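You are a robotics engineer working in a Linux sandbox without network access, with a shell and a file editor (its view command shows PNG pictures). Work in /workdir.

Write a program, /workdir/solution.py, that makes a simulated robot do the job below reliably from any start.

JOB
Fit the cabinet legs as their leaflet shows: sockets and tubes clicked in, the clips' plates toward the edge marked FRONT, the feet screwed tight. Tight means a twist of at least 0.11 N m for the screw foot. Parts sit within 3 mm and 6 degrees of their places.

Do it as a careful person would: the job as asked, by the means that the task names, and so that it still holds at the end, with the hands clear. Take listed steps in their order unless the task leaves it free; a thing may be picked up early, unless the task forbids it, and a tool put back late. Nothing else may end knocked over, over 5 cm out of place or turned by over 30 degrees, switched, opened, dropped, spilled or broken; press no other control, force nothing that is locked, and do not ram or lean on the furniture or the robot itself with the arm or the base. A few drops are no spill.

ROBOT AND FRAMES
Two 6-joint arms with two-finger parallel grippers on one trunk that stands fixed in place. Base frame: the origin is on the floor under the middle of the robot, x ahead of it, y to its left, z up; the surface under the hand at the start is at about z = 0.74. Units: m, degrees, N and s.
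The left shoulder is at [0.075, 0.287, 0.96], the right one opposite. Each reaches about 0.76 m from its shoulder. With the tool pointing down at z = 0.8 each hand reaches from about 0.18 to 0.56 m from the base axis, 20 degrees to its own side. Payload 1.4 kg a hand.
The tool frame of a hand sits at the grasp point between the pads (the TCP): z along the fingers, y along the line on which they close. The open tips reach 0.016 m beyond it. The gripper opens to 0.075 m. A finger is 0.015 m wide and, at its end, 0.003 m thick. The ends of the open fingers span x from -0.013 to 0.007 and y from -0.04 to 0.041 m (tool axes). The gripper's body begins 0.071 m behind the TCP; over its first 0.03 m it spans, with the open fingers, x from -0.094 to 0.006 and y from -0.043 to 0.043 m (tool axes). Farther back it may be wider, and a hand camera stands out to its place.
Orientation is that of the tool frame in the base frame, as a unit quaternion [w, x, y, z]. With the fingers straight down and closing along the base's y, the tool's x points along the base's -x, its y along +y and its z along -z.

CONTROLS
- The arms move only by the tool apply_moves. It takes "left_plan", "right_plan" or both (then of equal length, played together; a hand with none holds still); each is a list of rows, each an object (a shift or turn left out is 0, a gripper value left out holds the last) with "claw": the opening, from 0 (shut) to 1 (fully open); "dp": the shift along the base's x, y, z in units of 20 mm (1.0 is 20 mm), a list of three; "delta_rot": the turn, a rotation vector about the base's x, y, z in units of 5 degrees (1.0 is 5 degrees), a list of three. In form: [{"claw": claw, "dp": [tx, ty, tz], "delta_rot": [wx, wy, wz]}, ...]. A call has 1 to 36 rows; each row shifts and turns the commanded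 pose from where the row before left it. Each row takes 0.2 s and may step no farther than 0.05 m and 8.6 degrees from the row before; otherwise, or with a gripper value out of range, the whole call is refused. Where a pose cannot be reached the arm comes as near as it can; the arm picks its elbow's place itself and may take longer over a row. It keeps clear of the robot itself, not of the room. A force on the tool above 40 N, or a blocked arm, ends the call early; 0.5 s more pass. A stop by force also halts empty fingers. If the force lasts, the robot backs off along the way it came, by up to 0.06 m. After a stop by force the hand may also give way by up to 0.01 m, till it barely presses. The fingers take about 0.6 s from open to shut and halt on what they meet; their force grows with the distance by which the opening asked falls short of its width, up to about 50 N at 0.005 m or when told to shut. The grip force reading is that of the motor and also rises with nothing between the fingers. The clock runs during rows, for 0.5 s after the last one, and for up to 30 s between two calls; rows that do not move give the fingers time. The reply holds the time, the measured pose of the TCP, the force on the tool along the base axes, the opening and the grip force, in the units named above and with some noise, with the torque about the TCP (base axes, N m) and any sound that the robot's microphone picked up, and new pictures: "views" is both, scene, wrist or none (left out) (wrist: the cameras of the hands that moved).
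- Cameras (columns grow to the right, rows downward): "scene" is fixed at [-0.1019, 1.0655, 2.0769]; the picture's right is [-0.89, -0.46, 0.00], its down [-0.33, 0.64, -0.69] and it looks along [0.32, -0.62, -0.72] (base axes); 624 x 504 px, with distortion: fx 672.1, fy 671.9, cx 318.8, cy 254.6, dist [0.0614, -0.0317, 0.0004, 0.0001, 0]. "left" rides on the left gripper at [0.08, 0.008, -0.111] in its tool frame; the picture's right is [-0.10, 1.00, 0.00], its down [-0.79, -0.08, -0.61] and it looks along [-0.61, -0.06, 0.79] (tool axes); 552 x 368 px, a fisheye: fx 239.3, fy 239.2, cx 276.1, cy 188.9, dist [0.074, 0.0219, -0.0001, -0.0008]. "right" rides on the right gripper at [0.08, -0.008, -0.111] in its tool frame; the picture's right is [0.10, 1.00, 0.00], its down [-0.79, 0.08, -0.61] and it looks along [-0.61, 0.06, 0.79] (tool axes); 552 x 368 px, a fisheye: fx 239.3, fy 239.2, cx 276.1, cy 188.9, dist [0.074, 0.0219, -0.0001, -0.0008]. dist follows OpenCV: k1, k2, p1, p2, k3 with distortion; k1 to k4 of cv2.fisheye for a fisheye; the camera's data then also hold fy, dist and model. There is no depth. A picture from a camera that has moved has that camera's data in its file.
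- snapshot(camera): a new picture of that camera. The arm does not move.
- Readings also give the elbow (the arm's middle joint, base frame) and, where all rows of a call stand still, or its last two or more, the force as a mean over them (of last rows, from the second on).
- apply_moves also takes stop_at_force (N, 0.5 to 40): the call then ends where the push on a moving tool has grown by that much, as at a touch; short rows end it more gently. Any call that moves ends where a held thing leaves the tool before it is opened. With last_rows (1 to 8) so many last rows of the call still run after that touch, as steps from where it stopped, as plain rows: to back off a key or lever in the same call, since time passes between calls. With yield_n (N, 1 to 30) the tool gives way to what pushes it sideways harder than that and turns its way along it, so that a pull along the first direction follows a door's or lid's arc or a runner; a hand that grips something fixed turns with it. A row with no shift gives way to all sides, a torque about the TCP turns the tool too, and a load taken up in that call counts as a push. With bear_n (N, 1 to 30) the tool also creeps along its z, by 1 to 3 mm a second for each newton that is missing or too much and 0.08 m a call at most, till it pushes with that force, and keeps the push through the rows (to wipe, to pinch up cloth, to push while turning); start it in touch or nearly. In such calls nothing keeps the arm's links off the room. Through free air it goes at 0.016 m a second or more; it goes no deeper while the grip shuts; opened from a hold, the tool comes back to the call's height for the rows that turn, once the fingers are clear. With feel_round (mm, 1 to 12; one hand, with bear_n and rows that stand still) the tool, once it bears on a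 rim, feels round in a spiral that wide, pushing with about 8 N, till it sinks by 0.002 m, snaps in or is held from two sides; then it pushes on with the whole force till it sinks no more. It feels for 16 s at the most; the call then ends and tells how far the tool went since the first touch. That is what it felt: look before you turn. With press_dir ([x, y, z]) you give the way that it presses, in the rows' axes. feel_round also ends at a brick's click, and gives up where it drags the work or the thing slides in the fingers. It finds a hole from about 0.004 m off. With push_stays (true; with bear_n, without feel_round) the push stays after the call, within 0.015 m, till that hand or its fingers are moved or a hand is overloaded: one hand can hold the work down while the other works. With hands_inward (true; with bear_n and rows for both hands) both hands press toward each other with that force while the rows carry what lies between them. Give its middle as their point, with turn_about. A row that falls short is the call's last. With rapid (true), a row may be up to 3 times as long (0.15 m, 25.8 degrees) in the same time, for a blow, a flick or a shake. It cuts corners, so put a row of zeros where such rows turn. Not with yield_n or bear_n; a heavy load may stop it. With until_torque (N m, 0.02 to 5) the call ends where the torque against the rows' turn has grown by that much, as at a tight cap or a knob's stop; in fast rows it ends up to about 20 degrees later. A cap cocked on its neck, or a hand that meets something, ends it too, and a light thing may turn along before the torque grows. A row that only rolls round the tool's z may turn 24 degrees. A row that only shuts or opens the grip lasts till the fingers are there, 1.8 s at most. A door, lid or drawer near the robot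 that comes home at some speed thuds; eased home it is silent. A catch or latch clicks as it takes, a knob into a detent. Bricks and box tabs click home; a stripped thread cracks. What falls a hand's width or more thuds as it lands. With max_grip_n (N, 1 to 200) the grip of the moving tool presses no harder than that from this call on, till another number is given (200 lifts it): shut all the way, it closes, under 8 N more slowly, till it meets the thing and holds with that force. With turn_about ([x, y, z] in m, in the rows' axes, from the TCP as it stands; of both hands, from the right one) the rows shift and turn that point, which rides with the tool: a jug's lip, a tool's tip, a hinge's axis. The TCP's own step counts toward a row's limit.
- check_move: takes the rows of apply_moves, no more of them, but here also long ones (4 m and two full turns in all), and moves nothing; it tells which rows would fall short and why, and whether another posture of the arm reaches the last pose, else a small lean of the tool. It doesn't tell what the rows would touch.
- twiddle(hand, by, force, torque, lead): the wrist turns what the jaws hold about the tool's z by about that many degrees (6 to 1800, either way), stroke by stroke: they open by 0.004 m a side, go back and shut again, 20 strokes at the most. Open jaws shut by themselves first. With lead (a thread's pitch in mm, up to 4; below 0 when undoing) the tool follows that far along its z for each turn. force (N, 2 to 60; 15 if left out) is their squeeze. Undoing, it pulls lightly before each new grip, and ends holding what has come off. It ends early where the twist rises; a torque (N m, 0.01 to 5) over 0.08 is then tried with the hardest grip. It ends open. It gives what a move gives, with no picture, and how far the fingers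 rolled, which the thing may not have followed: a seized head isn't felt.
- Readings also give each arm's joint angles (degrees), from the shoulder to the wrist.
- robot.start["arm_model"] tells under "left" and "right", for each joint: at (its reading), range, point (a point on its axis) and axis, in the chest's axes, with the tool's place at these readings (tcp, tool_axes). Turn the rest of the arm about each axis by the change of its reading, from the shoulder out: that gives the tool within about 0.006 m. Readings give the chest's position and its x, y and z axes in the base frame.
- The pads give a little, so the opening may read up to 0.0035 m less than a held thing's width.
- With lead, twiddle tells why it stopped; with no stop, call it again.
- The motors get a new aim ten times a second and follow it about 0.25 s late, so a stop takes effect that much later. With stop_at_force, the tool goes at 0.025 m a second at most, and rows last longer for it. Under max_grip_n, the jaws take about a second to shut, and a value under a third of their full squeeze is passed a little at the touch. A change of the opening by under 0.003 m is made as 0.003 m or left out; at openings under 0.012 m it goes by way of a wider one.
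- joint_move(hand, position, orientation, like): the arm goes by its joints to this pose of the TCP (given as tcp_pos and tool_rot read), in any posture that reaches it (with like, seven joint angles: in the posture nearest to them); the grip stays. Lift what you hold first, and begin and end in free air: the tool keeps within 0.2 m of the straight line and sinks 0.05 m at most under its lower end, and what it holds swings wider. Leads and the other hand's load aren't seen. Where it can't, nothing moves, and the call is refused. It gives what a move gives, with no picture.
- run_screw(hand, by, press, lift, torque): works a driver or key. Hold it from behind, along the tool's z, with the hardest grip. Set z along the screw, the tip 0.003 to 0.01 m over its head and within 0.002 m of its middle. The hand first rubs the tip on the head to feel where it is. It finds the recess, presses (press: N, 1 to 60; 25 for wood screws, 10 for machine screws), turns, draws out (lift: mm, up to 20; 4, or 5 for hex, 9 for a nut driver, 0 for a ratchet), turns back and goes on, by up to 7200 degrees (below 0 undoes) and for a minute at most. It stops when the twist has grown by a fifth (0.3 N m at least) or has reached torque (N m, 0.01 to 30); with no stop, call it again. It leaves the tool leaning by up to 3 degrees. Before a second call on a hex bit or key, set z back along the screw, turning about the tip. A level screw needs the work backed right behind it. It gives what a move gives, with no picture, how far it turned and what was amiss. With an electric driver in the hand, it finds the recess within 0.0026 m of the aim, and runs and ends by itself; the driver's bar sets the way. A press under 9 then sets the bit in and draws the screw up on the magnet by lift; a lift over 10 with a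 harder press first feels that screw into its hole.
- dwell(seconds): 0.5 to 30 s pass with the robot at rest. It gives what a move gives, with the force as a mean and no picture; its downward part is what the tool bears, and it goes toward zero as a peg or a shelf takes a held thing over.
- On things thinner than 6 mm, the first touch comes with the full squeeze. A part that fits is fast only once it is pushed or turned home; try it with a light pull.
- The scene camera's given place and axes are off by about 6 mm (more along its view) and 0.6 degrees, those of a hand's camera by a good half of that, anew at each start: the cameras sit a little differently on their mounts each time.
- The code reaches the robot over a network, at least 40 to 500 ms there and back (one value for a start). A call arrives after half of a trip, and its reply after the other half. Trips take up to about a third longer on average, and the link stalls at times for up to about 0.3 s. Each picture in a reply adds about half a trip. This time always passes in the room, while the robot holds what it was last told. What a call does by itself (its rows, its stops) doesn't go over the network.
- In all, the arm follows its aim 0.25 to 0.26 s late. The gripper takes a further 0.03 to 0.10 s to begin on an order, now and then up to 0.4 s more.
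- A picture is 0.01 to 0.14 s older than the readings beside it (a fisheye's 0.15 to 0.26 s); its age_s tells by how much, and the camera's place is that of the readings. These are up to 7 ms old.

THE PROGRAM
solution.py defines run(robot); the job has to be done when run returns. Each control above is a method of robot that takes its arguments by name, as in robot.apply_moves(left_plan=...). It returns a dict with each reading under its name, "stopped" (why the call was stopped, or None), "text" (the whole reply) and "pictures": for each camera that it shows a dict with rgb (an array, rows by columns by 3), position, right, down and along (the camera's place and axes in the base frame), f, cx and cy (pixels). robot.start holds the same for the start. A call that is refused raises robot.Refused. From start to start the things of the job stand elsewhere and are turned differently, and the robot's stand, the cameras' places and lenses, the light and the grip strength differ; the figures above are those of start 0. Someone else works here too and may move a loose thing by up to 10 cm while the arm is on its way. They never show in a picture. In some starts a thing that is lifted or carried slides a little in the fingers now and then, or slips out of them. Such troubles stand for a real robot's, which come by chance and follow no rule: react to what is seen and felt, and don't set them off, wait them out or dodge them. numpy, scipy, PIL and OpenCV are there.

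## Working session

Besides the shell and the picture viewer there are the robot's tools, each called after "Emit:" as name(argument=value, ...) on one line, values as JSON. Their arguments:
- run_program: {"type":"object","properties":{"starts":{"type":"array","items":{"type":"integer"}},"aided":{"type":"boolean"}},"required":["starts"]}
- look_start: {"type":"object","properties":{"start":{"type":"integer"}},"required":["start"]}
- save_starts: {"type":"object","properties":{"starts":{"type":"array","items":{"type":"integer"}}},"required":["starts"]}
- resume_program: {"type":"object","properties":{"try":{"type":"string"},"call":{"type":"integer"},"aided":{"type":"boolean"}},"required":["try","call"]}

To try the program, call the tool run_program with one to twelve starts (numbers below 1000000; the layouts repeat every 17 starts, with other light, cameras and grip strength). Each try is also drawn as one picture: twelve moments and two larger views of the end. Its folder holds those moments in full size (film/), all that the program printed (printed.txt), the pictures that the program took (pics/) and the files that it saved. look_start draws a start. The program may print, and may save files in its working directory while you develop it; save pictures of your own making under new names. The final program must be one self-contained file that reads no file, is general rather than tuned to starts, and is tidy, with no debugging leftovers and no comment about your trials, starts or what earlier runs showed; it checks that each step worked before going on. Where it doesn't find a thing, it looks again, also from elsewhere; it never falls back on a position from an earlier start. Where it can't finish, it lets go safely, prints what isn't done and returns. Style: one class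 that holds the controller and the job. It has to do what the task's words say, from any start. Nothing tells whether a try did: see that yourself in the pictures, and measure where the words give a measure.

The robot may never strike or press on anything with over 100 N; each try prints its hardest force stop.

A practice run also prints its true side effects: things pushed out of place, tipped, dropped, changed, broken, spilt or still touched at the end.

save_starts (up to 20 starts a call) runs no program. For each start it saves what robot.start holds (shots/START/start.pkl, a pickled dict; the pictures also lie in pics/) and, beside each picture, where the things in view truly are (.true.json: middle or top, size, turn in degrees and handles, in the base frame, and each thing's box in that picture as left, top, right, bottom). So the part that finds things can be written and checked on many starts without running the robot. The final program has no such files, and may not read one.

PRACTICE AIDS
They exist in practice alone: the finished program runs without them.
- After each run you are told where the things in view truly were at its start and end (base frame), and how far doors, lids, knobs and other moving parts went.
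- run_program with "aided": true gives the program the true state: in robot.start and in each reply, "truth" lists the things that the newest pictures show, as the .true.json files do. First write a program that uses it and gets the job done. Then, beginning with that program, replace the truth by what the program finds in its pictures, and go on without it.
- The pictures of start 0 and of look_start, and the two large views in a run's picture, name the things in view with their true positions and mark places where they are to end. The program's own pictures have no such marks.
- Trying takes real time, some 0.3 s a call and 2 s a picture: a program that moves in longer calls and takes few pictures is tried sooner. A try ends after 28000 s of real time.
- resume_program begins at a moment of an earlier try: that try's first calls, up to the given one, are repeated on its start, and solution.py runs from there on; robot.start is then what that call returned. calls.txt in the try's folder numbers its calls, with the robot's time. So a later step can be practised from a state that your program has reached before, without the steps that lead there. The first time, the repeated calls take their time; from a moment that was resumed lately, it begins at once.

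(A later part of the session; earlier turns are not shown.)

```bash
cd /workdir && cat build.py; echo ------; cat drv_full.py; echo ------; cat dev.py; echo -----
```

```text
import glob,re,sys
def build(final):
    out=''
    for f in ['geo','shape','model','colour']:
        try: s=open(f'/workdir/src/{f}.py').read()
        except FileNotFoundError: continue
        out+=re.sub(r'^from src\.\w+ import \*\n','',s)
    for i,f in enumerate(sorted(glob.glob('/workdir/src/c[0-9]*.py'))):
        s=re.sub(r'^from src\.\w+ import \*\n','',open(f).read())
        out+=s if i==0 else s.split('class LegFitter:\n',1)[1]
    if final: out=''.join(l for l in out.splitlines(True) if not l.rstrip().endswith('# DBG'))
    return out
open('/workdir/full.py','w').write(build(False))
if 'final' in sys.argv: open('/workdir/solution.py','w').write(build(True))
------
import sys,os;sys.path.insert(0,'/workdir')
from dev import *
def run(robot):
    s=Dev(robot)
    try: s.run()
    finally: s.save()
------
import sys,pickle,time;sys.path.insert(0,'/workdir')
from full import *
import full,traceback
np.set_printoptions(precision=4,suppress=True,linewidth=200)
full.wrap=wrap=lambda a,period=2*np.pi:(a+period/2)%period-period/2
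class Dev(LegFitter):
    def __init__(s,robot):
        s.calls=0;s.now=robot.start.get('truth');s.truth0=s.now;s.t0=time.time();s.cpu0=time.process_time();LegFitter.__init__(s,robot)
    def log(s,*a):
        print('#%d %.0fs'%(s.calls,s.reply.get('time_s',0)),*a,file=open('dbg.txt','a') if s.robot is not None else sys.stdout)
    def called(s,name,r):
        s.calls+=1
        if 'truth' in r: s.now=r['truth']
    def looked(s,v):
        v.truth=s.now;v.call=s.calls
        s.__dict__.setdefault('record',[]).append(SimpleNamespace(call=s.calls,hand=v.hand,tool=v.tool,truth=s.now,q=v.q,play=v.play,gap=v.gap))
    def follow(s,h,commands,**o):
        a=(s.calls,h,s.joints[h].copy(),backward(h,s.aim[h]),backward(h,np.array(commands)),s.lead[h].copy())
        r=LegFitter.follow(s,h,commands,**o)
        s.__dict__.setdefault('moves',[]).append(a+(s.joints[h].copy(),r,[f.name for f in traceback.extract_stack()[-5:-1]]))
        return r
    def show(s,h,tag=''):
        r=s.reply;std=('time_s','chest','left_','right_','left joints','right joints','truth')
        T=s.tool(h);e=s.reading(h)
        s.log(tag,h,(T[:3,3]*1000).round(1),'lag',((s.aim[h][:3,3]-e[:3,3])*1000).round(1),'F',r[h+'_force'],'T',r[h+'_torque'],'gap',r[h+'_finger_gap'],r[h+'_gripper_force'],[l[:150] for l in r['text'].split('\n') if not l.startswith(std)])
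    def save(s,name='state'):
        d={k:v for k,v in s.__dict__.items() if k not in('robot','field')};keep=[]
        for v in s.views: keep.append({k:v.__dict__.pop(k) for k in list(v.__dict__) if k in('blind','edges','masks')})
        pickle.dump(d,open(name+'.pkl','wb'))
        for v,k in zip(s.views,keep): v.__dict__.update(k)
        s.log('saved',name,'cpu %.0f real %.0f'%(time.process_time()-s.cpu0,time.time()-s.t0))
    @classmethod
    def load(c,robot,path,views=False):
        s=c.__new__(c);s.__dict__.update(pickle.load(open(path,'rb')));s.robot=robot;s.set_heights(s.heights);s.__dict__.setdefault('doubtful',None);s.__dict__.setdefault('tilts',[np.eye(4) for _ in LEGS]);s.__dict__.setdefault('fast',set());s.__dict__.setdefault('suspects',[]);s.__dict__.setdefault('width',{h:OPEN for h in HANDS});s.__dict__.setdefault('mishaps',{h:[] for h in HANDS});s.__dict__.setdefault('leaning',{});s.__dict__.setdefault('unsure',set());s.__dict__.setdefault('lead',{h:np.zeros(6) for h in HANDS})
        if getattr(s,'table',None) is not None and not views: s.views=[]
        if getattr(s,'white',None):
            for v in s.views: s.develop(v)
        s.t0=time.time();s.cpu0=time.process_time()
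        return s
    def overlay(s,v,things,half=50,k=3,others=(),pegs=False,at=None):
        P=[project(v.lens,apply(inverse(v.pose),s.contour(v,t,list(things)+list(others),pg)[0])) for t in things for pg in((False,True) if pegs and t.kind=='socket' else (False,))]
        uv=np.vstack(P);c=project(v.lens,apply(inverse(v.pose),apply(things[0].pose,SURFACES[things[0].kind].mean(0)) if at is None else at)).round()
        im=cv2.getRectSubPix(v.rgb,(2*half+1,2*half+1),(float(c[0]),float(c[1])));im=(255*(im/255.)**.6).astype(np.uint8)
        im=cv2.resize(im,None,fx=k,fy=k,interpolation=cv2.INTER_CUBIC)[...,::-1].copy()
        for x,y in (uv-c+half+.5)*k-.5: cv2.circle(im,(int(round(x)),int(round(y))),1,(0,255,255),-1)
        return im
    def brief(s):
        x,sd=s.fitted_by;k=np.array([1e3,1e3,1e3,1/DEG,1/DEG,1/DEG,1])
        return ' '.join('%.1f'%a for a in x*k)+' | '+' '.join('%.1f'%a for a in sd*k)
    def keep(s,v,things,**k):
        import os
        if s.robot is None: return
        os.makedirs('o',exist_ok=True);s.kept=getattr(s,'kept',0)+1
        cv2.imwrite('o/%03d_%d.png'%(s.calls,s.kept),s.overlay(v,things,**k))
    def state(s,h,seat,tag):
        r=s.reply;std=('time_s','chest','left_','right_','left joints','right joints','truth')
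        P=s.tool(h)@s.held[h].grasp if s.held[h] else s.tool(h)
        s.log('  ',tag,((P[:3,3]-seat[:3,3])*1e3).round(1),(rotvec(P[:3,:3]@seat[:3,:3].T)/DEG).round(1),'lag',((s.aim[h][:3,3]-s.reading(h)[:3,3])*1000).round(1),'F',r[h+'_force'],'Tz',r[h+'_torque'][2],'gap',r[h+'_finger_gap'],[l[:130] for l in r['text'].split('\n') if not l.startswith(std)] or '')
    def change(s,a,b):
        return ' '.join('%.1f'%x for x in np.r_[(b-a)[:3,3]*1e3,rotvec(b[:3,:3]@a[:3,:3].T)/DEG])
    def mark(s,kind,leg):
        if s.robot is None: return
        import os;os.makedirs('st',exist_ok=True)
        d={k:v for k,v in s.__dict__.items() if k not in('robot','field','record','moves','views','truth0')};d['views']=[]
        d['reply']={k:v for k,v in s.reply.items() if k!='pictures'}
        pickle.dump(d,open('st/%04d_%s%d.pkl'%(s.calls,kind,leg),'wb'))
-----
```

```bash
cd /workdir && cat src/c5_handle.py | head -330
```

```text
from src.colour import *


class LegFitter:

    # ------------------------------------------------------------ handling parts

    def holding(self, hand):
        return abs(self.gap(hand) - self.width[hand] + 0.001) < 0.0035 and self.reply[hand + "_gripper_force"] > 3

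    def between_pads(self, kind, grasp):
        """The frame at the pads' touch on a held part: y the way they close, z along the part."""
        axis = unit(grasp[:3, 2] * [1, 0, 1])
        touch = apply(grasp, (PARTS[kind].beyond * UP - grasp[:3, 3]) @ axis * UP) * [1, 0, 1]
        return frame(touch, np.c_[np.cross([0, 1, 0], axis), [0, 1, 0], axis])

    def take(self, hand, thing):
        """Shuts the fingers on a part, which centres it between them; tells whether they hold it."""
        self.grip(hand, PARTS[thing.kind].grip)
        grasp = inverse(self.tool(hand)) @ thing.pose
        pads = self.between_pads(thing.kind, grasp)
        height = (pads - grasp)[:3, 3] @ pads[:3, 2]
        grasp = frame(pads[:3, 3], aligning(grasp[:3, 2], pads[:3, 2]) @ grasp[:3, :3]) @ shift(z=-height)
        if self.holding(hand):
            self.held[hand] = SimpleNamespace(kind=thing.kind, grasp=grasp)
        return self.held[hand] is not None

    def let_go(self, hand, kind):
        self.open(hand, self.width[hand])
        self.rise(hand, 0.07 if kind == "clip" else RISE)

    def carried(self, hand, view):
        return SimpleNamespace(kind=self.held[hand].kind, pose=view.tool @ self.held[hand].grasp)

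    def measure_load(self, hand, view, pegs=False, either=False):
        """Measures how a part sits in the fingers, where it may have slid or swung; tells whether it is seen there."""
        load, part = self.held[hand], self.carried(hand, view)
        spread = [0.0015, 0.001, 0.0015, 0.008, 0.04, 0.06 * (load.kind == "clip")]
        pads, expected = view.tool @ self.between_pads(load.kind, load.grasp), part.pose
        support = self.match(part, [view], spread, pads, either)
        for slip in SLIPS if support < 0.4 else ():
            trial = SimpleNamespace(kind=load.kind, pose=pads @ slip @ inverse(pads) @ expected)
            fit = self.match(trial, [view], spread, pads, either)
            if fit > max(support, 0.55):
                part, support = trial, fit
                self.log("SLIPPED", round(fit, 2), untwist(slip).round(3))  # DBG
        self.log("load", round(support, 2), self.change(view.tool @ load.grasp, part.pose))  # DBG
        if support > 0.35:
            if load.kind == "socket" and pegs:
                before = part.pose  # DBG
                self.find_pegs(part, [view], self.things(), 0.12)
                self.log("pegs %.2f %.1f" % (self.peg_scores.max(), heading(inverse(before) @ part.pose) / DEG))  # DBG
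            load.grasp = inverse(view.tool) @ part.pose
        self.keep(view, [part], pegs=True)  # DBG
        return support > 0.35

    def still_held(self, hand):
        """Tells whether the hand has its part; if that has slipped out, the hand draws back."""
        if self.held[hand] and not self.holding(hand):
            self.show(hand, "LOST")  # DBG
            self.doubtful = self.tool(hand)[:3, 3] * [1, 1, 0] + TABLE * UP
            self.held[hand] = None
            self.rise(hand)
            self.open(hand)
        return self.held[hand] is not None

    def glances(self, hand):
        """Yields a picture and, if that will not do, another when the arm has had time to come to rest."""
        yield self.look(hand)
        self.call("dwell", seconds=1.5)
        self.log("SECOND LOOK")  # DBG
        yield self.look(hand)

    def lower(self, hand, goal):
        """Brings the open fingers down round a part; tells whether they got there."""
        self.settle(hand, shift(z=0.025) @ goal, 0.0012)
        self.glide(hand, goal, step=0.007)
        self.log("lowered", ((self.tool(hand) - goal)[:3, 3] * 1e3).round(1))  # DBG
        return np.linalg.norm(self.tool(hand)[:3, 3] - goal[:3, 3]) < 0.0045

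    def rise(self, hand, height=RISE):
        if not self.glide(hand, shift(z=height) @ self.tool(hand)):
            self.trim(hand)

    def pick(self, plan):
        """Picks up a loose part and measures it in the fingers; tells whether the hand has it."""
        hand, thing = plan.hand, plan.thing
        self.open(hand, plan.width)
        if not self.travel(hand, shift(z=RISE) @ thing.pose @ plan.grasp):
            return False
        turning = 0.1 * (thing.kind == "clip" or abs(thing.pose[2, 2]) < 0.95)
        screened = self.screened(hand, thing.pose @ plan.grasp)
        for view in self.glances(hand):
            before = thing.pose  # DBG
            support = self.match(thing, [view], [0.003, 0.003, 0.0007, 0.005, 0.005, turning])
            self.log("pick", hand, thing.kind, thing.pose[:3, 3], round(support, 2), self.change(before, thing.pose), "screened" * int(screened))  # DBG
            self.keep(view, [thing])  # DBG
            if support > 0.35 or screened:
                self.notice(view)
                break
        else:
            self.forget(thing)
        if self.doubtful is not None:
            return False
        if not (self.lower(hand, thing.pose @ plan.grasp) and self.take(hand, thing)):
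            self.show(hand, "PICK FAILED")  # DBG
            self.let_go(hand, thing.kind)
            self.forget(thing)
            return False
        self.loose = [other for other in self.loose if other is not thing]
        self.rise(hand)
        if self.still_held(hand) and not any(self.measure_load(hand, view, pegs=True) or screened
                                             for view in self.glances(hand)):
            self.show(hand, "UNSEEN LOAD")  # DBG
            self.glide(hand, shift(z=0.002) @ thing.pose @ plan.grasp, step=0.004)
            self.let_go(hand, thing.kind)
            self.forget(thing)
        return self.held[hand] is not None

    def nudge(self, thing):
        """Pushes a part that cannot be grasped where it lies aside with the shut fingers."""
        stroke = self.plan_nudge(thing)
        self.log("NUDGE", thing.kind, thing.pose[:3, 3], stroke and (stroke[0], stroke[1][:3, 3], stroke[2][:3, 3]))  # DBG
        if stroke is None:
            return
        hand, start, end = stroke
        self.grip(hand, 15)
        if self.travel(hand, shift(z=RISE) @ start):
            if self.lower(hand, start):
                self.glide(hand, end, step=0.004)
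                self.glide(hand, frame(0.006 * unit((start - end)[:3, 3])) @ self.tool(hand))
            self.rise(hand)
            self.forget(thing)

    def carry(self, hand, pose):
        """Takes the held part to a pose; tells whether it got there."""
        arrived = self.travel(hand, pose @ inverse(self.held[hand].grasp))
        return self.still_held(hand) and arrived

    def put_down(self, hand, pose):
        """Sets the held part down in this pose; tells whether it stands there."""
        kind = self.held[hand].kind
        if not self.carry(hand, shift(z=0.02) @ pose):
            return False
        self.measure_load(hand, self.look(hand))
        goal = pose @ inverse(self.held[hand].grasp)
        self.settle(hand, shift(z=0.005) @ goal, 0.0012)
        self.glide(hand, shift(z=-0.002) @ goal, step=0.003)
        self.state(hand, pose, "put")  # DBG
        if not self.still_held(hand):
            return False
        self.loose.append(SimpleNamespace(kind=kind, pose=pose))
        self.let_go(hand, kind)
        return True

    def unload(self, hand):
        """Puts down what a hand still holds: at a free place if there is a way to one, else on what is under it."""
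        if self.still_held(hand):
            stations = self.stations(self.held[hand].kind, 200)
            for _, pose in self.best_stations(hand, stations, np.zeros(len(stations)))[:12]:
                if self.held[hand] and self.put_down(hand, pose):
                    return
        if self.still_held(hand):
            kind, depth = self.held[hand].kind, self.tool(hand)[2, 3] - TABLE
            self.follow(hand, [shift(z=-depth) @ self.aim[hand]], stop_at_force=15)
            self.doubtful = self.tool(hand)[:3, 3] * [1, 1, 0] + TABLE * UP
            self.let_go(hand, kind)

    # ------------------------------------------------------------ fitting parts

    def sight_leg(self, hand, leg, others=(), shaded=False):
        """Measures the held part, if any, and follows the panel, at one leg in particular.
        Gives the picture and the panel's pose as seen there, or None."""
        for view in self.glances(hand):
            if self.held[hand] and not self.measure_load(hand, view, either=shaded):
                continue
            hiding = list(others) + ([self.carried(hand, view)] if self.held[hand] else [])
            panel = self.track_panel([view], hiding)
            if panel is not None:
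                move, _ = self.fit(self.assembly(panel), [view], [0.0007, 0.0007, 0.0004, 0.002, 0.002, 0.002],
                                   panel @ shift(*LEGS[leg]), self.loose + hiding, 3, 0.06)
                self.keep(view, self.assembly(move @ panel), others=hiding, at=apply(self.panel, [*LEGS[leg], 0.03]), half=75, k=2)  # DBG
                return SimpleNamespace(view=view, panel=move @ panel)
        self.log("PANEL UNSEEN")  # DBG
        self.keep(view, self.assembly(self.panel), half=150, k=1)  # DBG
        self.doubtful = self.panel[:3, 3]
        return None

    def misfit(self, hand, leg):
        """Looks how high the held part is over its seat, how far off its axis, whether it has entered its place, how
        far aside it is if it stands on the rim, and where the tool must go to take it home."""
        if not self.still_held(hand):
            return None
        kind, before = self.held[hand].kind, self.held[hand].grasp
        seen = self.sight_leg(hand, leg, shaded=kind == "socket")
        if not seen:
            return None
        pose, seat = self.carried(hand, seen.view).pose, seen.panel @ self.tilts[leg] @ self.seat(kind, leg)
        miss, sight, axis, entry = (pose - seat)[:3, 3], (pose - seen.view.pose)[:3, 3], seat[:3, 2], PARTS[kind].entry
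        height = max(miss @ axis, (seen.view.tool @ before - seat)[:3, 3] @ axis - 0.0015)  # no push draws it out
        off, aside = np.linalg.norm(np.cross(miss, axis)), miss + sight * (entry - miss[2]) / sight[2] - entry * axis
        sunk, righting = entry - height, np.eye(3)
        if kind == "clip":
            sunk -= BORE * np.sin(angle_between(pose[:3, 2], axis))
            righting = seen.panel[:3, :3] @ pose[:3, :3].T
        middle = frame((self.tool(hand) @ self.held[hand].grasp)[:3, 3])
        self.log("   MISFIT", kind, (miss * 1e3).round(1), "%.1f" % (height * 1e3), (aside[:2] * 1e3).round(1), "%.1f" % (wrap(heading(inverse(seen.panel) @ pose), np.pi / 2) / DEG), "lean %.1f" % (angle_between(pose[:3, 2], axis) / DEG))  # DBG
        return SimpleNamespace(height=height, off=off, aside=aside[:2],
                               entered=sunk > min(entry / 4, 0.003) and off < 0.004 + 0.003 * (kind == "clip"),
                               home=middle @ frame(-height * axis, righting) @ inverse(middle) @ self.tool(hand))

    def present(self, hand, leg, spin):
        """Holds the part over its place; gives its seat as seen from there, or None if that cannot be reached."""
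        load = self.held[hand]
        seat = self.seat(load.kind, leg) @ spin
        over = shift(z=PARTS[load.kind].entry + 0.015) @ self.panel @ seat
        seen = self.carry(hand, over) and self.sight_leg(hand, leg)
        grasps = spin @ inverse(load.grasp[None])
        if not seen or np.isinf(self.fitting_strain(hand, load.kind, leg, grasps, self.things())):
            return None
        self.track_leg(seen.panel, leg, [seen.view], [self.carried(hand, seen.view)])
        return seen.panel @ self.tilts[leg] @ seat

    def offer(self, hand, leg, spin):
        """Sets the held part into the mouth of its place; gives how it then sits, or None."""
        self.heard = ""
        if self.held[hand].kind == "clip":
            return self.hook(hand, leg)
        seat = self.present(hand, leg, spin)
        return None if seat is None else self.tap(hand, leg, seat)

    def tap(self, hand, leg, seat):
        """Lowers a part at the likeliest spots and turns one after another, till it sinks into its place."""
        load = self.held[hand]
        entry, pegged = PARTS[load.kind].entry, load.kind == "socket"
        spots, drift = 0.0005 * np.moveaxis(np.mgrid[-9:10, -9:10, -2:3], 0, -1), np.zeros(2)
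        likeliest = -0.001 * pegged * unit(self.tool(hand)[:3, 0] * [1, 1, 0])
        chances = np.exp(-0.5 * (((spots - likeliest) / [0.0012, 0.0012, 0.0005 * pegged + 1e-5]) ** 2).sum(-1))
        for attempt in range(14):
            *aside, twisted = spots.reshape(-1, 3)[ndimage.gaussian_filter(chances, (2, 2, 0.7)).argmax()]
            start = shift(*aside - drift, entry + 0.003) @ seat @ turn(z=twisted / PEG_CIRCLE) @ inverse(load.grasp)
            self.settle(hand, start)
            self.state(hand, seat, "start %.1f %.1f %.1f" % (1e3 * aside[0], 1e3 * aside[1], twisted / PEG_CIRCLE / DEG))  # DBG
            self.glide(hand, shift(z=-0.011) @ start, step=0.002)
            self.state(hand, seat, "offered")  # DBG
            if "snap" in self.heard:
                return SimpleNamespace(height=0.0, home=self.tool(hand))
            miss = self.misfit(hand, leg)
            if miss and miss.entered:
                return miss
            self.rise(hand, 0.012)
            if miss is None or miss.off > 0.008:
                return None
            drift += np.clip(miss.aside - aside, -0.003, 0.003) * max(1 / (attempt + 1.5), 0.3)
            chances *= 1 - 0.9 * np.exp(-(((spots - [*miss.aside, twisted]) / 0.001) ** 2).sum(-1) ** 2)
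        return None

    def hook(self, hand, leg):
        """Tilts a clip, lets the low side of its ring down beside the tube, draws it against the tube and swings
        the rest of the ring down over the rim, twisting it to and fro; if that fails, from another side."""
        load, part = self.held[hand], PARTS["clip"]
        sides, tried = np.arange(8)[:, None] * np.pi / 4, np.zeros(8)
        stages = turn(z=sides) @ HOOKING @ turn(z=-sides)
        for _ in range(6):
            seat = self.present(hand, leg, np.eye(4))
            if seat is None:
                return None
            tools = seat @ shift(z=part.entry) @ stages @ inverse(load.grasp)
            cost = tried + np.max([self.strain(hand, tools[:, i], part.width, self.things(), 0.015) for i in (1, 2)], 0)
            if np.isinf(cost.min()):
                return None
            side = cost.argmin()
            self.settle(hand, tools[side, 0], 0.001)
            for tool in tools[side, 1:]:
                self.state(hand, seat, "hook %d" % side)  # DBG
                self.glide(hand, tool, step=0.002)
            self.state(hand, seat, "offered")  # DBG
            miss = self.misfit(hand, leg)
            if miss and miss.entered:
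                return miss
            self.rise(hand, 0.02)
            if miss is None:
                return None
            tried[side] += 2
        return None

    def press(self, hand, goal, forces):
        """Pushes the tool toward a pose harder and harder, till something clicks; gives the last force as it reads."""
        for force in forces:
            if "snap" in self.heard or self.glide(hand, goal, force, step=0.004):
                break
            self.state(hand, goal @ (self.held[hand].grasp if self.held[hand] else np.eye(4)), "push %d" % force)  # DBG
        return self.reply[hand + "_force"][2]

    def push_home(self, hand, leg, miss, most):
        """Slides the held part down bit by bit, harder where it sticks though it is seen to have entered, and pushes
        it home with at most so many newtons. Gives how far it then is over its seat."""
        kind, goal, height = self.held[hand].kind, miss.home, miss.height
        forces = [force for force in PUSHES if force <= most]
        while height > 0.011 and forces and forces[0] <= 24:
            stopped = self.glide(hand, shift(z=height - 0.008) @ goal, forces[0], step=0.004)
            self.state(hand, goal @ (self.held[hand].grasp), "slide %d" % forces[0])  # DBG
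            before, height = height, (self.tool(hand) - goal)[2, 3]
            if stopped or before - height < 0.003:
                miss = self.misfit(hand, leg)
                forces = forces[1:] if miss and miss.entered and not stopped else []
        force = self.press(hand, goal, [] if height > 0.011 else forces if kind in CLICKING else forces[:3])
        self.glide(hand, shift(z=0.003) @ self.tool(hand))
        if "snap" not in self.heard:
            miss = self.misfit(hand, leg)
            height = miss.height if miss else min(height, PARTS[kind].stays) if kind in CLICKING else height
        if "snap" in self.heard or (most == PUSHES[-1] and force > 27 and height < HOME):
            self.fast.add((kind, leg))
            return 0.0
        return height

    def release(self, hand, leg, height):
        """Lets the held part go in its place and looks how it sits; one that is not far enough in is lifted off."""
        if not self.still_held(hand):
            return
        kind = self.held[hand].kind
        if height > PARTS[kind].stays:
            self.rise(hand, PARTS[kind].entry + 0.012 - height)
            self.still_held(hand)
        else:
            self.fitted[kind, leg] = shift(z=height) @ self.seat(kind, leg)
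            self.let_go(hand, kind)
            self.inspect(hand, kind, leg)

    def inspect(self, hand, kind, leg):
```

```bash
cd /workdir && cat src/c5_handle.py | tail -n +331
```

```text
        """Looks how a fitted part sits; gives its pose as seen, or None."""
        seat = self.fitted.pop((kind, leg))
        seen = self.sight_leg(hand, leg, [SimpleNamespace(kind=kind, pose=self.panel @ seat)])
        if seen and self.measure_fitted(kind, leg, seat, seen.panel, [seen.view]) > 0.35:
            return seen.panel @ self.fitted[kind, leg]
        self.fitted[kind, leg] = seat
        self.unsure.add(leg)
        return None

    def measure_fitted(self, kind, leg, seat, panel, views):
        """Records how a part sits that should be at this seat; tells how well the pictures show it."""
        part, loose = SimpleNamespace(kind=kind, pose=panel @ seat), float(kind == "clip")
        support = self.match(part, views, [0.0005, 0.0005, 0.004] + [0.005 + 0.03 * loose] * 2 + [0.1 * loose])
        self.log("INSPECT" if len(views) == 1 else "REVIEW", kind, leg, round(support, 2), self.change(panel @ self.seat(kind, leg), part.pose))  # DBG
        self.keep(views[0], [part], others=self.assembly(panel)) if views else None  # DBG
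        pose = inverse(panel) @ part.pose if support > 0.35 else seat
        self.fitted[kind, leg] = shift(*LEGS[leg], pose[2, 3]) @ turn(z=heading(pose) * loose)
        self.leaning[kind, leg] = angle_between(pose[:3, 2], UP)
        if self.height(kind, leg) > 0.003:
            self.fast.discard((kind, leg))
        return support

    def install(self, hand, leg, spin):
        """Sets the held part into its place and, but for a foot, pushes it home. A socket, which is held aslant
        to show its pegs, gets only a moderate push in this grasp."""
        kind, grasp = self.held[hand].kind, self.held[hand].grasp
        self.fast.discard((kind, leg))
        miss = self.offer(hand, leg, spin)
        if miss and kind == "foot":
            self.release(hand, leg, miss.height)
        elif miss:
            self.release(hand, leg, self.push_home(hand, leg, miss, 18 if kind == "socket" else PUSHES[-1]))
        if self.held[hand]:
            self.mishaps[hand].append(self.panel @ self.seat(kind, leg) @ spin @ inverse(grasp))

    def reach_for(self, hand, kind, leg, grasp):
        """Brings the open fingers round a part that is in its place; gives the part's pose, or None.
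        Should it have to be done again, another grasp is preferred."""
        goal = self.panel @ self.fitted[kind, leg] @ grasp
        self.mishaps[hand].append(goal)
        self.open(hand, PARTS[kind].width)
        if not self.travel(hand, shift(z=0.07 if kind == "clip" else RISE) @ goal):
            return None
        pose = self.inspect(hand, kind, leg)
        if pose is None or self.lower(hand, pose @ grasp):
            return pose
        self.let_go(hand, kind)
        return None

    def reseat(self, kind, leg):
        """Grips a part that is in its place but not home, from as straight above as may be, and pushes it again."""
        seat, grasps = self.fitted.pop((kind, leg)), GRASPS[kind].tools[GRASPS[kind].costs == 0]
        costs = np.array([self.fitting_strain(hand, kind, leg, grasps, self.things(), UPRIGHT) for hand in HANDS])
        side, best = np.unravel_index(costs.argmin(), costs.shape)
        hand, self.fitted[kind, leg] = HANDS[side], seat
        pose = self.reach_for(hand, kind, leg, grasps[best]) if np.isfinite(costs.min()) else None
        self.log("RESEAT", kind, leg, hand, pose is not None, "%.1f %.0f" % (costs.min(), np.arctan2(-grasps[best][2, 0], -grasps[best][2, 2]) / DEG))  # DBG
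        if pose is None:
            return
        self.heard = ""
        if not self.take(hand, SimpleNamespace(kind=kind, pose=pose)):
            self.let_go(hand, kind)
            self.unsure.add(leg)
            return
        del self.fitted[kind, leg]
        self.tilts[leg] = np.eye(4)
        miss = self.misfit(hand, leg)
        self.release(hand, leg, self.push_home(hand, leg, miss, PUSHES[-1]) if miss else 0.002)
        self.unload(hand)

    def stroke(self, hand, tools, heights, grip, push):
        """Grips a foot and turns it through the tool's poses, near its seat step by step till it resists.
        Gives the last step and whether it resisted; the fingers open before anything can turn it back."""
        self.settle(hand, tools[1], 0.0015)
        free, step, resistance = self.reply[hand + "_torque"][2], 1, 0.0
        self.grip(hand, grip)
        ahead = tools[2:][heights[2:] > 0.0012]
        if len(ahead) and self.holding(hand):
            self.steer(hand, ahead, push, until_torque=0.3)
            step = np.argmin(np.linalg.norm(tools[:, :3, 1] - self.tool(hand)[:3, 1], axis=1))
        seen = []  # DBG
        while step + 1 < len(tools) and resistance < 0.35 and self.holding(hand):
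            step += 1
            if self.steer(hand, tools[step][None], push):
                break
            resistance = max(resistance + self.reply[hand + "_torque"][2] - free - 0.1, 0)
            seen.append(self.reply[hand + "_torque"][2])  # DBG
        self.log("   TURN h %.1f" % (heights[0] * 1e3), step * 8, "free", free, self.reply[hand + "_torque"][2], seen, self.reply[hand + "_force"], resistance >= 0.35 or None)  # DBG
        self.open(hand, PARTS["foot"].width)
        return step, resistance >= 0.35

    def screw(self, leg):
        """Turns a foot stroke by stroke, till it is down and resists two grips running."""
        hand, grasps = self.longest_stroke(leg)
        foot = hand and self.reach_for(hand, "foot", leg, grasps[0])
        if foot is None:
            return
        angles = STROKE_STEP * np.maximum(np.arange(len(grasps)) - 1, 0)
        self.log("stroke", hand, round(angles[-1] / DEG), round(np.arctan2(-grasps[0, 2, 0], -grasps[0, 2, 2]) / DEG))  # DBG
        resisted, seated = False, 0.0
        for count in range(6 + int(11 * np.pi / angles[-1])):
            height = self.height("foot", leg)
            drops = np.minimum(PITCH * angles / (2 * np.pi), max(height, 0))
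            push = min(4 + 2 * count, 12) if height > THREAD - 0.0015 else 2
            step, resists = self.stroke(hand, shift(z=-drops) @ foot @ grasps, height - drops,
                                        min(15 + 1.5 * max(seated - 3, 0), 30), push)
            self.fitted["foot", leg] = self.fitted["foot", leg] @ shift(z=-drops[step])
            if self.steer(hand, shift(z=-drops[step]) @ foot @ grasps[step::-1]):
                break
            self.trim(hand)
            foot = self.inspect(hand, "foot", leg)
            if foot is None:
                break
            down = self.height("foot", leg) < 0.002
            if down and resists and resisted and angles[step] < 50 * DEG:
                self.fast.add(("foot", leg))
                break
            resisted, seated = resists, seated + down * angles[step]
        else:
            self.log("STALLED", leg)  # DBG
            self.unsure.add(leg)
            self.heard = ""
            self.grip(hand, PARTS["foot"].grip)
            self.press(hand, self.tool(hand), PUSHES[:-1] if self.holding(hand) else ())
            self.glide(hand, shift(z=0.003) @ self.tool(hand))
        self.let_go(hand, "foot")

    # ------------------------------------------------------------ the job

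    def height(self, kind, leg):
        """How far a fitted part was last seen over its seat."""
        return self.fitted[kind, leg][2, 3] - PARTS[kind].seat

    def done(self, kind, leg):
        if (kind, leg) not in self.fitted:
            return False
        if kind != "clip":
            return (kind, leg) in self.fast
        turned = np.hypot(heading(self.fitted[kind, leg]), self.leaning.get((kind, leg), 0.0))
        return self.height(kind, leg) < 0.002 and turned < 3.5 * DEG

    def undone(self, kind):
        """The legs that still want work on a part, the farthest first."""
        legs = [leg for leg in range(COUNTS[kind]) if not self.done(kind, leg)]
        return sorted(legs, key=lambda leg: -apply(self.panel, [*LEGS[leg], 0])[0])

    def bring(self, kind, leg):
        """Picks up a part, and fits it or puts it where it can be grasped better; tells whether there was a way."""
        plan = self.plan(kind, leg, 45) or self.plan(kind, leg, 150)
        self.log("plan", kind, leg, plan and "%s %.1f %.0f" % (plan.hand, plan.cost, np.arctan2(-plan.grasp[2, 0], -plan.grasp[2, 2]) / DEG))  # DBG
        if plan is None:
            return False
        hand = plan.hand
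        if not self.pick(plan):
            self.mishaps[hand].append(plan.thing.pose @ plan.grasp)
            return True
        stations = self.best_stations(hand, plan.stations, plan.onward)
        for _ in range(2):
            cost, spin = self.best_fitting(hand, leg) if self.held[hand] else (np.inf, None)
            if cost < (stations[0][0] if stations else np.inf):
                self.install(hand, leg, spin)
            if self.held[hand] and self.doubtful is not None:
                self.search()
                stations = []
        for _, pose in stations[:8]:
            if self.held[hand]:
                self.put_down(hand, pose)
        self.unload(hand)
        return True

    def fit_all(self, kind):
        """Works on the parts of one kind till all are home; tells whether they are."""
        setbacks, self.mishaps = 0, {hand: [] for hand in HANDS}
        for _ in range(15 * COUNTS[kind]):
            if self.doubtful is not None:
                self.search()
            if self.unsure:
                self.review(sorted(self.unsure))
                continue
            legs = self.undone(kind)
            if not legs or setbacks > 9 or self.reply["time_s"] > TIME_LIMIT:
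                break
            leg = legs[setbacks % len(legs)]
            self.mark(kind, leg)  # DBG
            if (kind, leg) in self.fitted:
                if kind == "foot":
                    self.screw(leg)
                else:
                    self.reseat(kind, leg)
                setbacks += not self.done(kind, leg)
            elif not self.bring(kind, leg):
                setbacks += 1
                cramped = [thing for thing in self.loose
                           if thing.kind == kind and self.picking_strain(thing, thing.pose) > 3 / setbacks]
                if cramped:
                    self.nudge(cramped[setbacks % len(cramped)])
                elif self.missing(kind):
                    places = [thing.pose for thing in self.suspects if thing.kind == kind] + [self.panel]
                    self.doubtful = places[(self.random.geometric(0.6) - 1) % len(places)][:3, 3]
        return not self.undone(kind)

    def prepare(self):
        """Finds the panel, calibrates both arms against it, and finds the parts and what else is on the table."""
        if not self.find_panel():
            return False
        for hand in HANDS:
            if not self.calibrate(hand):
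                return False
            self.survey(hand)
        for hand in HANDS * 2:
            if self.face_front():
                break
            ends = np.vstack([apply(side, LABEL) for side in (self.panel, self.panel @ turn(z=np.pi))])
            list(self.look_around(hand, ends, 3))
        else:
            return False
        self.balance_colours()
        votes, weight = self.votes(self.views)
        self.map_table(votes, weight)
        self.find_things(self.views, votes)
        self.map_heights(votes, weight)
        self.views = []
        self.log("found", {kind: self.missing(kind) for kind in COUNTS}, [round(float(t.support), 2) for t in self.loose])  # DBG
        if any(map(self.missing, ORDER)):
            self.doubtful = self.panel[:3, 3]
        return True

    def review(self, legs):
        """Looks at legs from both sides and measures their parts anew; gives up those that are not there.
        The foot of a leg that leans is to be gripped and turned again, which rights the leg."""
        self.unsure = set()
        points = apply(self.panel, np.c_[LEGS[legs], [0.04] * len(legs)])
        views = [view for hand in HANDS for view in self.look_around(hand, points, 4)]
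        panel = self.track_panel(views)
        if panel is None:
            self.doubtful = self.panel[:3, 3]
            return
        for leg in legs:
            topmost = True
            best = self.best_views(views, SimpleNamespace(kind="tube", pose=panel @ self.seat("tube", leg)), 6)
            if self.track_leg(panel, leg, best) > 1.5 * DEG:
                self.fast.discard(("foot", leg))
            for kind in [kind for kind in ORDER[::-1] if (kind, leg) in self.fitted]:
                seat = self.fitted.pop((kind, leg))
                topmost &= self.measure_fitted(kind, leg, seat, panel @ self.tilts[leg], best) < 0.25 and len(best) > 2
                if topmost:
                    del self.fitted[kind, leg]
                    self.fast.discard((kind, leg))
                    self.doubtful = apply(panel, seat[:3, 3])

    def leave(self):
        """Lets go of all, takes the hands clear and says what is not done."""
        for hand in HANDS:
            self.unload(hand)
            if self.gap(hand) < 0.04:
                self.open(hand)
            if not self.park(hand):
                self.rise(hand, 0.06)
                self.park(hand)
        self.log("END", {kind: self.undone(kind) for kind in ORDER})  # DBG
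        left = [f"{kind} of the {LEG_NAMES[leg]} leg" for kind in ORDER for leg in range(COUNTS[kind])
                if not self.done(kind, leg)]
        print("Not done: " + ", ".join(left) if left else "All four legs are fitted and tight.")

    def fit_kit(self):
        """Fits the kinds of part in the leaflet's order, each only when those before it are home."""
        return all(self.fit_all(kind) for kind in ORDER)

    def run(self):
        try:
            if not self.prepare():
                print("The panel or its front edge was not found.")
            elif self.fit_kit():
                self.review([0, 1, 2, 3])
                self.fit_kit()
        except (self.robot.Refused, ValueError) as error:
            print("Could not go on:", error)
        self.leave()


def run(robot):
    LegFitter(robot).run()
```

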